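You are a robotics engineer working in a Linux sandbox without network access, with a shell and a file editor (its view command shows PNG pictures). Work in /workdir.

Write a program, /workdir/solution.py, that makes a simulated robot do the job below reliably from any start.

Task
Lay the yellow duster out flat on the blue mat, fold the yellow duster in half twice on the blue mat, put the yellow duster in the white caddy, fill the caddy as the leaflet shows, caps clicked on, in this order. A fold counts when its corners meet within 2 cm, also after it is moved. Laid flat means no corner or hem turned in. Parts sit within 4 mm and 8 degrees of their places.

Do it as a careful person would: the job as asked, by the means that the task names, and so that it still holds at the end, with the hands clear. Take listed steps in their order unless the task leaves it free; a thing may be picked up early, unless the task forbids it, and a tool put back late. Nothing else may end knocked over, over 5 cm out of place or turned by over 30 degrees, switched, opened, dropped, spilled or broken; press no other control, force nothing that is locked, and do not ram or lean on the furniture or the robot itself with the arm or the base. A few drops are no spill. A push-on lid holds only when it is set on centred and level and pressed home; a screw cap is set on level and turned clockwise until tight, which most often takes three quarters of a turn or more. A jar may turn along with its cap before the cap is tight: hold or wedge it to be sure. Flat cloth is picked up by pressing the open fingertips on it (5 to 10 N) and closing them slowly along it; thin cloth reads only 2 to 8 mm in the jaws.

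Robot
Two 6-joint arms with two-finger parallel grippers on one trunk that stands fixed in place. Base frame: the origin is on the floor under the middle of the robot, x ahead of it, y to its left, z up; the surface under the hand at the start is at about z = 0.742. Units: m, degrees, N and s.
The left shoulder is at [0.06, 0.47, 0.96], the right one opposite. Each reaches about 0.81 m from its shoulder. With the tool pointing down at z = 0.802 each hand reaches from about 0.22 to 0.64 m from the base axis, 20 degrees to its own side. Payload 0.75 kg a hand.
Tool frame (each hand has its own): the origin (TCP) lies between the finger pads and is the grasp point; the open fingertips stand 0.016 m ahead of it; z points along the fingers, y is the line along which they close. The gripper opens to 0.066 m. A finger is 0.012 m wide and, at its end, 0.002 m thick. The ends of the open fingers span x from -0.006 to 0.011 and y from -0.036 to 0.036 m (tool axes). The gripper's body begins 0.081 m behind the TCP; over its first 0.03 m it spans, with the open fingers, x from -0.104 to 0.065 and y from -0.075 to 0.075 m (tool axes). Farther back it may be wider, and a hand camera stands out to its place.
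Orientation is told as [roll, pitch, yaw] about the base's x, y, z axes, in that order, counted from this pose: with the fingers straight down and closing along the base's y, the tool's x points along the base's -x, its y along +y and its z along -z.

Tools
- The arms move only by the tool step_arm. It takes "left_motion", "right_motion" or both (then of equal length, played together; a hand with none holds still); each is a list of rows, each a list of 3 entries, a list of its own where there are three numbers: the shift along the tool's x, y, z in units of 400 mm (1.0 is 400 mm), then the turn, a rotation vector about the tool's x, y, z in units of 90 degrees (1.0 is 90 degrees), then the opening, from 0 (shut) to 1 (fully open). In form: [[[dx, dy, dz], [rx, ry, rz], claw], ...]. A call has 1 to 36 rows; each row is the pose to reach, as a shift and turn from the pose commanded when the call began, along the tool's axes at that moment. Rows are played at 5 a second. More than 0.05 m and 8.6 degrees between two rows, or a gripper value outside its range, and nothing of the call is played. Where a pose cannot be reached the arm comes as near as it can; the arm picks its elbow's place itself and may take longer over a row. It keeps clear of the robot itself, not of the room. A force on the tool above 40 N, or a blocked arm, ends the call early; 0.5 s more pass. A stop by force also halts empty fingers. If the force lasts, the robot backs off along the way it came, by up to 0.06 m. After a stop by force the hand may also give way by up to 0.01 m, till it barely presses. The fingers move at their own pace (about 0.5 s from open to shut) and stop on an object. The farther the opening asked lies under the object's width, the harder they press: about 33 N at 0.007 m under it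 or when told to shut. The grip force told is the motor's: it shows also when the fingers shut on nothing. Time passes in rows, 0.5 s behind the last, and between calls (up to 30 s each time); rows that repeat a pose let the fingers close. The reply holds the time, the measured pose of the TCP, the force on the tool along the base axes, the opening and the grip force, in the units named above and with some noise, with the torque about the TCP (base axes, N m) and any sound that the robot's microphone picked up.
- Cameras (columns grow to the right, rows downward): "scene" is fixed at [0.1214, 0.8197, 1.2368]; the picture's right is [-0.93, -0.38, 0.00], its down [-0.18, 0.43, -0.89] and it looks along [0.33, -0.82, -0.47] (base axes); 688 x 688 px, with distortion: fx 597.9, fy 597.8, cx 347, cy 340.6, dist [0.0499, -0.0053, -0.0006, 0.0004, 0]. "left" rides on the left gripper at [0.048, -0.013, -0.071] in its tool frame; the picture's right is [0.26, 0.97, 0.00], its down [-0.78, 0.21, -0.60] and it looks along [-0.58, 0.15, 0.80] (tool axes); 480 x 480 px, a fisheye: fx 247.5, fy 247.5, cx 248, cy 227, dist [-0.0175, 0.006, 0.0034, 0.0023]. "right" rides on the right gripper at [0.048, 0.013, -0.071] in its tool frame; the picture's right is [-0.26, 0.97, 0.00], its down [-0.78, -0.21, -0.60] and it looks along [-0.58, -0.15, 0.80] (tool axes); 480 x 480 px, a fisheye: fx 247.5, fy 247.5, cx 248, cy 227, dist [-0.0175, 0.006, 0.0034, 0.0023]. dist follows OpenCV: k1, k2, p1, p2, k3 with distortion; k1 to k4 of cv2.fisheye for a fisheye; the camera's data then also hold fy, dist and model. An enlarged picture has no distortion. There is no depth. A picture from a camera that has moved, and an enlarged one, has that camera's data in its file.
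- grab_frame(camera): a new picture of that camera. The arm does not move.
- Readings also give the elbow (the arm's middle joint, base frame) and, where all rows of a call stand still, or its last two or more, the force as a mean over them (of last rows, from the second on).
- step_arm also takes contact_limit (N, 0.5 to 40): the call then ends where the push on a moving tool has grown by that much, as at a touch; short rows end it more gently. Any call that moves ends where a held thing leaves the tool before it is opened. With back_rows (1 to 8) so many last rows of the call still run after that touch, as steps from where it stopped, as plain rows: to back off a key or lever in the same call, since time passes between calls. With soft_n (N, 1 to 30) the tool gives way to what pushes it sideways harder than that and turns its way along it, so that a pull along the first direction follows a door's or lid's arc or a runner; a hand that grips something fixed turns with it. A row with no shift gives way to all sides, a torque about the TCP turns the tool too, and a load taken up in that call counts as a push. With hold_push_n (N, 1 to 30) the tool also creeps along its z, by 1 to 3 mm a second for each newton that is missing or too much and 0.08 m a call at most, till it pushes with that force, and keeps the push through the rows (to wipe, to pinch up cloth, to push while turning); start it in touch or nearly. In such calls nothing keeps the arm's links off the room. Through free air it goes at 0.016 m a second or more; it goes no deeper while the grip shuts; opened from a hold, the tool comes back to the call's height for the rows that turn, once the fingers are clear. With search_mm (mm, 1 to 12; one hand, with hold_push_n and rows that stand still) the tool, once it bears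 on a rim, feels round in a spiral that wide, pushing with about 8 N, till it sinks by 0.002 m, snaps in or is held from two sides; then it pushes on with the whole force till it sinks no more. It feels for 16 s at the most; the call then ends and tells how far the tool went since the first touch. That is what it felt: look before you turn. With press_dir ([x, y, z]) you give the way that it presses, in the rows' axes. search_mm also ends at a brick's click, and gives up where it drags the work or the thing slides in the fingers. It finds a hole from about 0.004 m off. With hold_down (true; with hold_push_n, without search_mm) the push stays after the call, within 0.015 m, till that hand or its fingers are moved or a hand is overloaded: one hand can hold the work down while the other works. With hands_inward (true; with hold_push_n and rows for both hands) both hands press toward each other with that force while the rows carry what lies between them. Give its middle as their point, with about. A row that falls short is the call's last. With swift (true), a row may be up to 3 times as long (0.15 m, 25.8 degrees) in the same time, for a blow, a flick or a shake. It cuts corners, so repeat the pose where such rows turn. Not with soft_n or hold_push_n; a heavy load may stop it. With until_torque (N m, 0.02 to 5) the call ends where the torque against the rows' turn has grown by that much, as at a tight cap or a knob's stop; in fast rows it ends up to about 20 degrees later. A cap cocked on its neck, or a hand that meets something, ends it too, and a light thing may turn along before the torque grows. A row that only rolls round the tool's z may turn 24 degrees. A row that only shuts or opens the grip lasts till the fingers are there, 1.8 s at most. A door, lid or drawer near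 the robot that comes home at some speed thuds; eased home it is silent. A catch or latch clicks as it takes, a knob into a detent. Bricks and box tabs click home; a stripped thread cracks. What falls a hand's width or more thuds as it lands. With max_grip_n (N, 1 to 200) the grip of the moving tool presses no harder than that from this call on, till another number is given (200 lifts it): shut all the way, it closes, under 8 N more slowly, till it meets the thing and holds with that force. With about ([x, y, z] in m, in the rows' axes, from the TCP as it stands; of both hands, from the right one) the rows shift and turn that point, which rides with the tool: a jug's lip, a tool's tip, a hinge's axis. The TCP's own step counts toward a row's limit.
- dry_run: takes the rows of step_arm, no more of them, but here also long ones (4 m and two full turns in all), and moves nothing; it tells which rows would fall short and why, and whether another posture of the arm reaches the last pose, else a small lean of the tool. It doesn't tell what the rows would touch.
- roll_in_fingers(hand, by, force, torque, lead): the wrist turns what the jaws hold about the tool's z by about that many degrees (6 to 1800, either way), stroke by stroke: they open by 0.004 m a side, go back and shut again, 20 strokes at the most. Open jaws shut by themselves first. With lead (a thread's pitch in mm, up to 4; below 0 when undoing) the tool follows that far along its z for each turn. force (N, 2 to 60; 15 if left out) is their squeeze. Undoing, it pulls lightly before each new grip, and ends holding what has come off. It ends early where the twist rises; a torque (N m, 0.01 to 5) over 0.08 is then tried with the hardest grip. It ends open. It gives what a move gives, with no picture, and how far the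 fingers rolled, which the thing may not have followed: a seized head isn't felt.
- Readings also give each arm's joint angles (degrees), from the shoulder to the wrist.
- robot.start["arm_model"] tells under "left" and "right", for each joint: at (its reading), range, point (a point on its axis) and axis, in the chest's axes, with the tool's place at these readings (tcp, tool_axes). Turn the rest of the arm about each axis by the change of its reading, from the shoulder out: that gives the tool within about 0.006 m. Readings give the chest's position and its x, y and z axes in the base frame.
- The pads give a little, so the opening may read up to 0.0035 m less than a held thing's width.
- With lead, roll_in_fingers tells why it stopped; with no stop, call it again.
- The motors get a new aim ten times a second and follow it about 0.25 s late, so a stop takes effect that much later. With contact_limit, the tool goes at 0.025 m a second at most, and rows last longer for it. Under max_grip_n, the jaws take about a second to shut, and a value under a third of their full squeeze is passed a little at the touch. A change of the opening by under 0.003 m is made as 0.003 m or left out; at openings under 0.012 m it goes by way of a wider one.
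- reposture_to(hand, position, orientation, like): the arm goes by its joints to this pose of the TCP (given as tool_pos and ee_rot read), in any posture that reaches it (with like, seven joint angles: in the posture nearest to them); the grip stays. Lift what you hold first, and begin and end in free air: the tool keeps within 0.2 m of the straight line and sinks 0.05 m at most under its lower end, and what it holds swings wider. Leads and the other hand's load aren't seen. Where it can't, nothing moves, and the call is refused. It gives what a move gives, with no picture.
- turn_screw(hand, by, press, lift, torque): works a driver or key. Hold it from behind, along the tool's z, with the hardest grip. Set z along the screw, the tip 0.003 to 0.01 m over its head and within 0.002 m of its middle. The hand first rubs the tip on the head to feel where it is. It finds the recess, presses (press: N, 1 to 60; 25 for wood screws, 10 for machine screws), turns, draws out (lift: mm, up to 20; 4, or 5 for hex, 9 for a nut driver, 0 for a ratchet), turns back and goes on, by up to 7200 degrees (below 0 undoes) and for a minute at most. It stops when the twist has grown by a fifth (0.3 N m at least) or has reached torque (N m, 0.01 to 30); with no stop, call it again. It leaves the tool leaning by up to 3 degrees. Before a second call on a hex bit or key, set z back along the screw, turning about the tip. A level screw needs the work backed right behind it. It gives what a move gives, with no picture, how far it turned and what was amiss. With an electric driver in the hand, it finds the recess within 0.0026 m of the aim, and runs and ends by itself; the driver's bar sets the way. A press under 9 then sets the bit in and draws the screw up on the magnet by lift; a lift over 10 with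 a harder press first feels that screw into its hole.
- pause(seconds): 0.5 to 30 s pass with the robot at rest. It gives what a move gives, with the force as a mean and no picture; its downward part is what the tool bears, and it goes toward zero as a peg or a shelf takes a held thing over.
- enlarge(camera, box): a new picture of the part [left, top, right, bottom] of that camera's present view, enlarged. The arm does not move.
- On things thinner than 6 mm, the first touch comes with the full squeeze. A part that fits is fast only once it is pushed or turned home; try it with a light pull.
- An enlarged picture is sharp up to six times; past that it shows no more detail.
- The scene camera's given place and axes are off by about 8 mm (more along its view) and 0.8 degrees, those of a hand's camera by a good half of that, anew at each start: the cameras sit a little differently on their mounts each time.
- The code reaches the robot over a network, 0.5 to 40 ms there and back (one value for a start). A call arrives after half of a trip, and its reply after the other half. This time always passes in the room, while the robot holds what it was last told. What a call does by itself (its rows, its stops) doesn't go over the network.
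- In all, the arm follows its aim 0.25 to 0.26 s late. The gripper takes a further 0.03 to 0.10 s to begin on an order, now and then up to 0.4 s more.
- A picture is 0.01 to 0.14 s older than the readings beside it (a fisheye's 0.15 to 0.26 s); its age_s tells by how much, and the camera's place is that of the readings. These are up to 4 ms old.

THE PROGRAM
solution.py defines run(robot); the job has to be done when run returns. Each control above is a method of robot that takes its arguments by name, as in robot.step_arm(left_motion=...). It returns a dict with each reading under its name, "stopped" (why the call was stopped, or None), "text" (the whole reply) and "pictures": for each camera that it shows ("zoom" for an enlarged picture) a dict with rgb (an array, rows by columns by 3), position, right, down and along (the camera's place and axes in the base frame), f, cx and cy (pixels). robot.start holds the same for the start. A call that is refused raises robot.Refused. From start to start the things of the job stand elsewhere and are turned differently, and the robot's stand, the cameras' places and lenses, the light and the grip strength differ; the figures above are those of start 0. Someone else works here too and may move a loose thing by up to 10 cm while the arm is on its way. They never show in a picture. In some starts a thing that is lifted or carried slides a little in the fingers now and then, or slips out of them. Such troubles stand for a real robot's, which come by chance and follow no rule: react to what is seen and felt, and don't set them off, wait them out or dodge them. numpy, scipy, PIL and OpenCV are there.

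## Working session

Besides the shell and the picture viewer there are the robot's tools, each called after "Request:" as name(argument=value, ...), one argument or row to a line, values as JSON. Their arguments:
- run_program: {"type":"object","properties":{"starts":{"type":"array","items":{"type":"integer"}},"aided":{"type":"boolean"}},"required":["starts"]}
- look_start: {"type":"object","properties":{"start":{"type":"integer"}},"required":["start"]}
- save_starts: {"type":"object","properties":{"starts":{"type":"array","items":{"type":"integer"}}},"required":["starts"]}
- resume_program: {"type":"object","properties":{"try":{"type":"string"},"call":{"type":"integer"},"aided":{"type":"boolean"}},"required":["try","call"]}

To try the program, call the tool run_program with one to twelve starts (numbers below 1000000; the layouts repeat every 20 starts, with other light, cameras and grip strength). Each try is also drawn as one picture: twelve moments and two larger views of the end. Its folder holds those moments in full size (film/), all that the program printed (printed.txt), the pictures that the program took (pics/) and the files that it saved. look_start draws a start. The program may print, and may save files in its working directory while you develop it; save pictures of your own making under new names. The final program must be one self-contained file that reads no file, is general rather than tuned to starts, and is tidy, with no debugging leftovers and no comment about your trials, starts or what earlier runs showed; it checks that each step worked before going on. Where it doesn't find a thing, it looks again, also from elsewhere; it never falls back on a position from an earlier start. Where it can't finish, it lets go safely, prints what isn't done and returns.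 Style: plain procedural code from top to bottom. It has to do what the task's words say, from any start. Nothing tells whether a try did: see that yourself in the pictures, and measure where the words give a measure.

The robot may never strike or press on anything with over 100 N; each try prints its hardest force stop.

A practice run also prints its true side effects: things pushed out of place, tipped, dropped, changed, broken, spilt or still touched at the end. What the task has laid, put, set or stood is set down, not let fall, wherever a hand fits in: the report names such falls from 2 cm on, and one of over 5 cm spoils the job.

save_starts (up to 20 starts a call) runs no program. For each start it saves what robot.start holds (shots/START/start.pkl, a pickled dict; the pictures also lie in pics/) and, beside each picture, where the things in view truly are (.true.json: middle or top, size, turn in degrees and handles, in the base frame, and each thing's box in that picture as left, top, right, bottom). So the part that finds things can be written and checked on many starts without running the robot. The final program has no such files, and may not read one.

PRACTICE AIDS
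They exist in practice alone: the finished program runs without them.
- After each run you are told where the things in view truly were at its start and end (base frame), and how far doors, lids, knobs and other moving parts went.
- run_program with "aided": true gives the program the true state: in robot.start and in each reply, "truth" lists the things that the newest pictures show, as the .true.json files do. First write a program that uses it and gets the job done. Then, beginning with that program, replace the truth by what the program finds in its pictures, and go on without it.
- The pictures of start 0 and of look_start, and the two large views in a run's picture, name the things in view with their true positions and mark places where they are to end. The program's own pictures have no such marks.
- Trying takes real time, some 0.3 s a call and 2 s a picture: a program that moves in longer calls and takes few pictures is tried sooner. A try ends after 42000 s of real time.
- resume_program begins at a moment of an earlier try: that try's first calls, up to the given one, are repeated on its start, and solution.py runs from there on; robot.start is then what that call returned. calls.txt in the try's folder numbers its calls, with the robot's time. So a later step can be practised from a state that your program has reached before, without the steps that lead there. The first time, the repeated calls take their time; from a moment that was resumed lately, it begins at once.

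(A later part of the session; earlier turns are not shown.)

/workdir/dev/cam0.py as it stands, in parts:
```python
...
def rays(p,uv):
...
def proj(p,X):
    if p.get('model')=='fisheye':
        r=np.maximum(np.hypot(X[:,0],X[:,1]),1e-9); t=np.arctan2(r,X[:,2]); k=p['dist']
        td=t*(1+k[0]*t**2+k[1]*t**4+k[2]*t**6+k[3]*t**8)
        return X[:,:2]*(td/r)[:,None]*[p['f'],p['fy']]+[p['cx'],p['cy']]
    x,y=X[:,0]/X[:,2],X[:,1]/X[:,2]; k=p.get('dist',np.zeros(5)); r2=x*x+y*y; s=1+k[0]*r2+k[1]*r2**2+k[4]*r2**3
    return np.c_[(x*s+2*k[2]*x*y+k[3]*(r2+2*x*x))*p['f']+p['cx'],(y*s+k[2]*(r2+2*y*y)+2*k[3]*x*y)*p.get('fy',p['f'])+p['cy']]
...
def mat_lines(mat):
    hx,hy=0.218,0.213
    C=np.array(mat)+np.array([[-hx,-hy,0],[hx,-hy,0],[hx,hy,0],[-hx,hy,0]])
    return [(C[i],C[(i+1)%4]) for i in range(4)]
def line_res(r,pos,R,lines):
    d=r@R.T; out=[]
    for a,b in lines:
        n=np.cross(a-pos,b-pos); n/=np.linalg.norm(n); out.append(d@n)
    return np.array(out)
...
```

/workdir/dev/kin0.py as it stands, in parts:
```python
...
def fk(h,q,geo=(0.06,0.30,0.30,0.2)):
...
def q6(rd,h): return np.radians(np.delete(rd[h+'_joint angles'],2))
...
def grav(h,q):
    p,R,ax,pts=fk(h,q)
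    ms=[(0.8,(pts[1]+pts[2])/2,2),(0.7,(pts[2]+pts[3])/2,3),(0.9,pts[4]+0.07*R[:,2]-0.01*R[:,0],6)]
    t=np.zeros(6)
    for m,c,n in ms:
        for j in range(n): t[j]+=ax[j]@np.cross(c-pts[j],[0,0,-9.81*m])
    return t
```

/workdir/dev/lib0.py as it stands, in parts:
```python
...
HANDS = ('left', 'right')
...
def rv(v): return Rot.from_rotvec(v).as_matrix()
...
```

View /workdir/v/a.png

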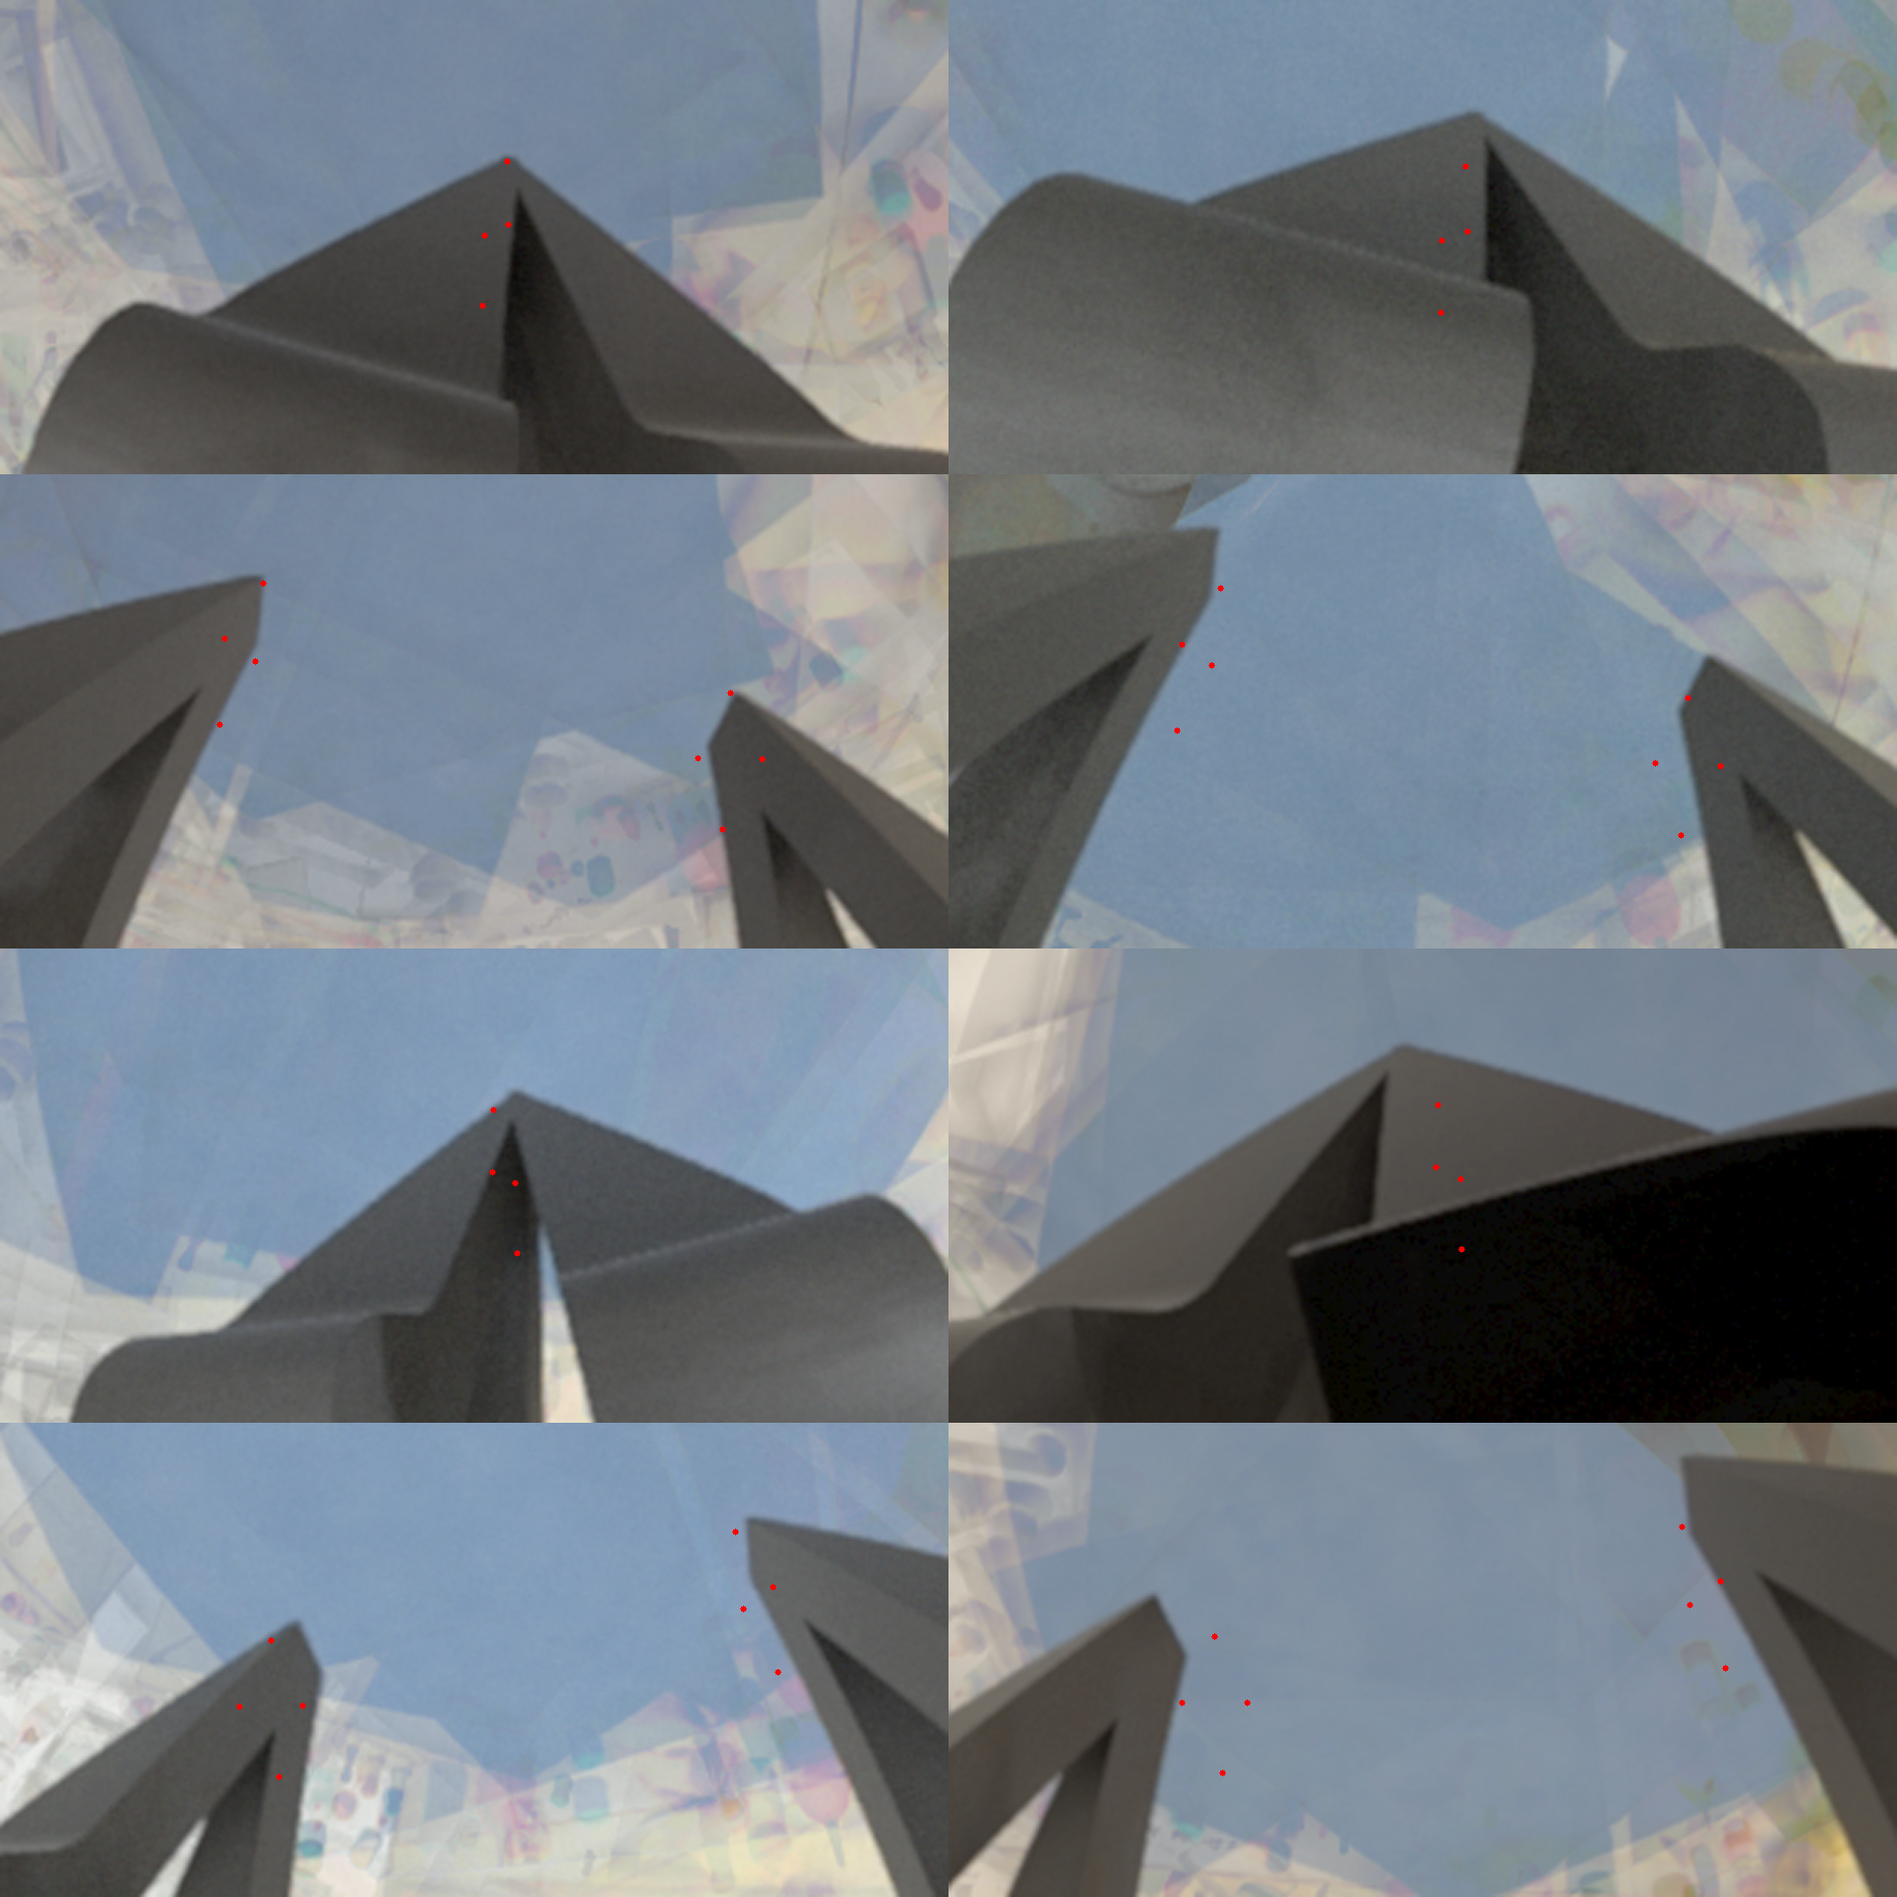

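```bash
cd /workdir/dev; cat > an5.py <<'EOF'
from cam0 import *
from kin0 import *
D=pickle.load(open('cal1.pkl','rb'))
def dark_edges(p):
    im=p['rgb'].astype(np.float32); hsv=cv2.cvtColor(cv2.GaussianBlur(p['rgb'],(0,0),1),cv2.COLOR_RGB2HSV)
    m=((hsv[...,0]>98)&(hsv[...,0]<122)&(hsv[...,1]>70)&(hsv[...,2]>60)).astype(np.uint8)
    m=cv2.morphologyEx(m,cv2.MORPH_OPEN,np.ones((3,3)))
    cs,_=cv2.findContours(m,cv2.RETR_EXTERNAL,cv2.CHAIN_APPROX_NONE)
    P=np.vstack([c[:,0] for c in cs if cv2.contourArea(c)>600]).astype(float)
    g=cv2.GaussianBlur(m.astype(np.float32),(0,0),2.5); gy,gx=np.gradient(g)
    i=P.astype(int); n=-np.c_[gx[i[:,1],i[:,0]],gy[i[:,1],i[:,0]]]; n/=np.linalg.norm(n,axis=1)[:,None]+1e-9
    s=np.arange(-4,4.6,0.5); Q=P[:,None]+n[:,None]*s[None,:,None]
    prof=ndi.map_coordinates(im[...,2],[Q[...,1],Q[...,0]],order=1)
    a=prof[:,:2].mean(1); b=prof[:,-2:].mean(1)
    ok=(b<a*0.6)
    w=np.clip((prof-a[:,None])/(b-a+1e-6)[:,None],0,1)
    return (P+n*(s[-1]+0.25-w.sum(1)*0.5)[:,None])[ok]
sets=[]
for s in D:
  log=pickle.load(open(f'../runs/003_start{s}/log.pkl','rb'))
  for h in HANDS:
    ds=[d for d in D[s] if d['h']==h and sum(d['cnt'])>120]
    for d in ds:
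        d['q']=q6(d['rd'],h); d['L']=mat_lines(d['mat']); p0,R0,_,_=fk(h,d['q']); d['lp']=R0.T@(d['cp']-p0); d['lR']=R0.T@d['cR']
    pe=[e for e in log if e['kind']=='pic' and e['cam']==h and e['reading'][h+'_grip_width']>0.06]
    uv=np.vstack([dark_edges(e['pictures'][h]) for e in pe]); p=pe[0]['pictures'][h]
    lp=np.mean([d['lp'] for d in ds],0); lR=ds[0]['lR']
    tips=proj(p,(np.array([[0.003,0.033,0.016],[0.003,-0.033,0.016]])-lp)@lR)
    uv=uv[np.min(np.linalg.norm(uv[:,None]-tips,axis=2),1)<75][::3]
    sets.append(dict(s=s,h=h,ds=ds,uv=uv,r=rays(p,uv),lp=lp,lR=lR,p=p))
def segs(F):
    xa,ya,xb,cx,cy,dx=F; o=[]
    for sg in (1,-1):
        f=lambda x,y,z:np.array([x,sg*(0.033+y),z])
        o+=[(f(xa,ya,0.016),f(cx,cy,-0.014)),(f(xa,0,0.016),f(xb,0,0.016)),(f(xb,0,0.016),f(dx,0,-0.024))]
    return o
def fres(st,x,F):
    pos=st['lp']+x[6:9]; d=st['r']@(rv(x[9:12])@st['lR']).T; E=[];Dd=[]
    for a,b in segs(F):
        a=(a-pos)/np.linalg.norm(a-pos); b=(b-pos)/np.linalg.norm(b-pos); n=np.cross(a,b); n/=np.linalg.norm(n)
        e=d@n; over=np.maximum(0,np.maximum(-(d@np.cross(n,a)),d@np.cross(n,b)))
        E.append(e); Dd.append(np.hypot(e,over))
    k=np.argmin(Dd,0); i=np.arange(len(k))
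    return np.array(Dd)[k,i]*np.sign(np.array(E)[k,i])*247
def mres(st,x):
    o=[]
    for d in st['ds']:
        p1,R1,_,_=fk(st['h'],d['q']+x[:6]); e=line_res(d['r'][::8],p1+R1@(d['lp']+x[6:9]),R1@rv(x[9:12])@d['lR'],d['L']); k=d['k'][::8]; o.append(e[k,np.arange(len(k))]*247)
    return np.concatenate(o+[x[:6]/0.03,x[6:9]/0.005,x[9:12]/0.007])
for st in sets: st['x']=least_squares(lambda x:mres(st,x),np.zeros(12),loss='soft_l1').x; st['x0']=st['x'].copy()
F=np.array([0.006,0.002,-0.004,0.011,0.02,-0.012])
from scipy.sparse import lil_matrix
X=np.r_[F,np.concatenate([st['x'] for st in sets])]
def allres(X,w): return [np.r_[mres(st,X[6+12*i:18+12*i]),w*fres(st,X[6+12*i:18+12*i],X[:6])] for i,st in enumerate(sets)]
n=[len(r) for r in allres(X,1)]; sp=lil_matrix((sum(n),len(X))); sp[:,:6]=1
for i in range(8): sp[sum(n[:i]):sum(n[:i+1]),6+12*i:18+12*i]=1
from scipy.optimize._numdiff import approx_derivative, group_columns
for w in (0.1,0.3,1):
    f=lambda X:np.concatenate(allres(X,w))
    X=least_squares(f,X,jac=lambda X:approx_derivative(f,X,method='2-point',sparsity=sp).toarray(),loss='cauchy',max_nfev=15).x
    print(w,X[:6]*1000)
ims=[]
for i,st in enumerate(sets):
    x=X[6+12*i:18+12*i]; e=fres(st,x,X[:6])
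    print(st['s'],st['h'],'mat rms %.2f -> %.2f'%(mres(st,st['x0']).std(),mres(st,x).std()),'fing med %.2f'%np.median(np.abs(e)),len(e),np.degrees(x[:6]).round(1),(x[6:9]*1000).round(1),(st['x0'][6:9]*1000).round(1),np.degrees(x[9:]).round(2))
    c=cv2.resize(st['p']['rgb'][130:310,60:420],None,fx=2.5,fy=2.5)
    for u in st['uv']: cv2.circle(c,(int((u[0]-60+.5)*2.5),int((u[1]-130+.5)*2.5)),1,(255,255,0),-1)
    for a,b in segs(X[:6]):
        u=proj(st['p'],(np.linspace(a,b,10)-st['lp']-x[6:9])@(rv(x[9:12])@st['lR'])); cv2.polylines(c,[((u-[59.5,129.5])*2.5).astype(np.int32)],False,(255,0,0),1)
    ims.append(c)
cv2.imwrite('../v/a.png',np.vstack([np.hstack(ims[i:i+2]) for i in (0,4)])[...,::-1])
EOF
time python3 an5.py
```

```text
0.1 [ 8.405  -0.5994 -1.1624 11.1682 23.3189 -7.8652]
0.3 [ 8.8674 -1.2058 -1.4309 12.5914 19.7483 -8.294 ]
1 [ 9.0169 -0.7344 -1.4725 14.2804 15.1202 -8.5352]
0 left mat rms 0.47 -> 0.58 fing med 0.40 383 [ 0.9  0.2 -0.1 -1.2 -1.9 -1.2] [ 0.8 -0.2  1. ] [ 3.4 -2.1 -0.5] [-0.16 -0.33 -0.39]
0 right mat rms 0.46 -> 0.56 fing med 0.21 378 [-0.5 -0.1 -0.1  1.2 -0.2 -1.2] [ 2.9 -3.9 -4.8] [ 2.8 -2.9 -9.4] [ 0.08 -0.25 -0.27]
1 left mat rms 0.78 -> 0.91 fing med 0.44 322 [ 0.6  0.5 -0.6 -1.8  0.4 -0.9] [ 0.1  3.5 -4.5] [ 1.4  1.  -8.3] [-0.01 -0.4  -0.43]
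1 right mat rms 0.59 -> 0.62 fing med 0.32 375 [-0.1  0.3 -1.2  1.2 -0.1 -4. ] [ 6.2  1.  -4.6] [ 6.5  1.6 -5.1] [-0.28 -0.24  0.55]
4 left mat rms 0.56 -> 0.65 fing med 0.52 466 [-0.6  0.5 -0.5  1.   0.5 -1.7] [-5.3  0.5  1.4] [-5.8  1.2 -1.4] [ 0.11 -0.17 -0.57]
4 right mat rms 0.54 -> 0.56 fing med 0.50 423 [ 1.1 -0.   0.1 -1.9 -1.2  1.6] [-10.2   1.1   8.5] [-10.3   0.9   7.6] [-0.05 -0.1   0.54]
8 left mat rms 0.45 -> 0.56 fing med 0.34 353 [ 0.4  0.9 -0.8 -1.9  0.7 -1.9] [-0.8  0.  -1.3] [-1.7  1.9 -3.4] [-0.38 -0.09 -0.43]
8 right mat rms 0.49 -> 0.64 fing med 0.24 408 [-0.7  0.5 -0.6  1.7  0.5 -1.2] [-4.6 -2.7 -0.4] [-4.5 -0.8 -4.8] [-0.03 -0.46 -0.25]
real	0m23.098s
user	0m29.459s
sys	0m0.251s
```

View /workdir/v/a.png

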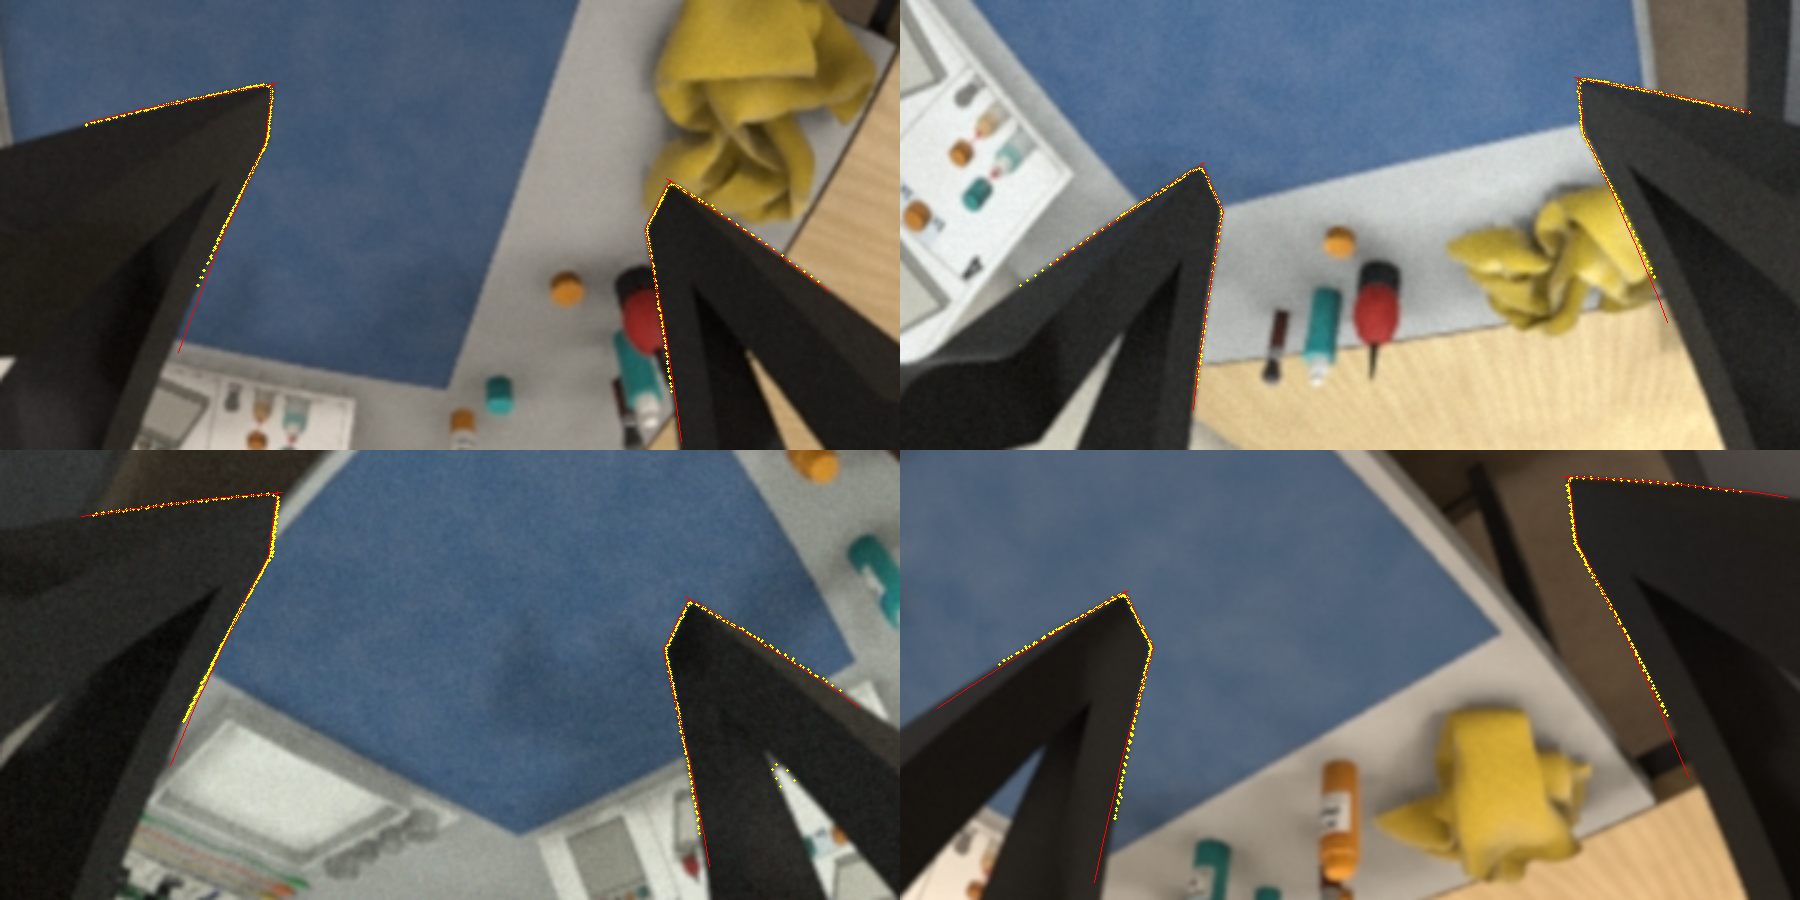

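```bash
cd /workdir/dev; python3 - <<'EOF'
s=open('an5.py').read()
s=s.replace("xa,ya,xb,cx,cy,dx=F; o=[]","xa,ya,xb,cx,cy,dx,yb,yd,zt=F[:9]; o=[]")
s=s.replace("o+=[(f(xa,ya,0.016),f(cx,cy,-0.014)),(f(xa,0,0.016),f(xb,0,0.016)),(f(xb,0,0.016),f(dx,0,-0.024))]","o+=[(f(xa,ya,zt),f(cx,cy,-0.014)),(f(xa,yb,zt),f(xb,yb,zt)),(f(xb,yb,zt),f(dx,yd,-0.024))]")
s=s.replace("F=np.array([0.006,0.002,-0.004,0.011,0.02,-0.012])","F=np.array([0.008,0.002,-0.002,0.011,0.02,-0.008,0,0,0.016,0,0,0])")
s=s.replace("6+12*i:18+12*i","12+12*i:24+12*i").replace("X[:6]","X[:12]").replace("sp[:,:6]","sp[:,:12]")
s=s.replace("def mres(st,x):","def mres(st,x,K=np.zeros(3)):").replace("d['q']+x[:6])","d['q']+x[:6]+np.array([0,K[0],K[1],0,K[2],0])*d['g'])").replace("d['q']=q6(d['rd'],h);","d['q']=q6(d['rd'],h); d['g']=grav(h,d['q']);")
s=s.replace("mres(st,X[12+12*i:24+12*i])","mres(st,X[12+12*i:24+12*i],X[9:12])").replace("mres(st,x).std()","mres(st,x,X[9:12]).std()")
s=s.replace("f=lambda X:np.concatenate(allres(X,w))","f=lambda X:np.concatenate(allres(X,w))")
s=s.replace("max_nfev=15","max_nfev=25,x_scale=0.003")
open('an6.py','w').write(s)
EOF
time python3 an6.py
```

```text
0.1 [  7.3782   2.2546  -3.2078  10.4187  25.6246 -17.8033   1.3541   5.6418  16.3593  -0.2326   0.169   -4.1042]
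0.3 [  7.5311   2.1379  -3.014   11.2927  23.2547 -17.8396   1.2107   5.4732  16.0768  -0.1486   0.0269  -3.2007]
1 [  6.3303   2.9957  -4.4335  12.5284  20.0388 -20.1101   2.1153   6.4769  19.5859   0.0674  -0.613    0.9815]
0 left mat rms 0.47 -> 0.51 fing med 0.13 383 [ 0.8  0.4 -0.  -1.2 -2.  -1.2] [ 1.2 -1.4 -0.8] [ 3.4 -2.1 -0.5] [-0.31 -0.34 -0.35]
0 right mat rms 0.46 -> 0.49 fing med 0.13 378 [-0.6  0.3 -0.2  1.4 -0.3 -1.3] [ 3.6 -2.9 -7.1] [ 2.8 -2.9 -9.4] [ 0.22 -0.32 -0.25]
1 left mat rms 0.78 -> 0.81 fing med 0.14 322 [ 0.5  0.8 -0.7 -1.7  0.3 -1.1] [ 0.5  2.1 -6.7] [ 1.4  1.  -8.3] [-0.19 -0.38 -0.52]
1 right mat rms 0.59 -> 0.62 fing med 0.16 375 [-0.1  0.8 -1.7  1.3  0.2 -4.1] [ 7.2  2.4 -6.9] [ 6.5  1.6 -5.1] [-0.1  -0.34  0.56]
4 left mat rms 0.56 -> 0.63 fing med 0.15 466 [-0.7  0.6 -0.4  1.1  0.5 -1.7] [-5.6 -1.  -0.4] [-5.8  1.2 -1.4] [-0.13 -0.08 -0.54]
4 right mat rms 0.54 -> 0.57 fing med 0.18 423 [ 1.   0.1  0.2 -1.8 -1.2  1.7] [-10.8   2.4   7. ] [-10.3   0.9   7.6] [0.16 0.02 0.42]
8 left mat rms 0.45 -> 0.60 fing med 0.13 353 [ 0.4  1.2 -1.  -1.9  0.8 -1.9] [-0.6 -1.2 -3.1] [-1.7  1.9 -3.4] [-0.53 -0.1  -0.43]
8 right mat rms 0.49 -> 0.52 fing med 0.13 408 [-0.8  0.8 -0.5  1.8  0.4 -1.3] [-4.7 -1.6 -2.4] [-4.5 -0.8 -4.8] [ 0.17 -0.45 -0.36]
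real	0m34.117s
user	0m41.923s
sys	0m0.239s
```

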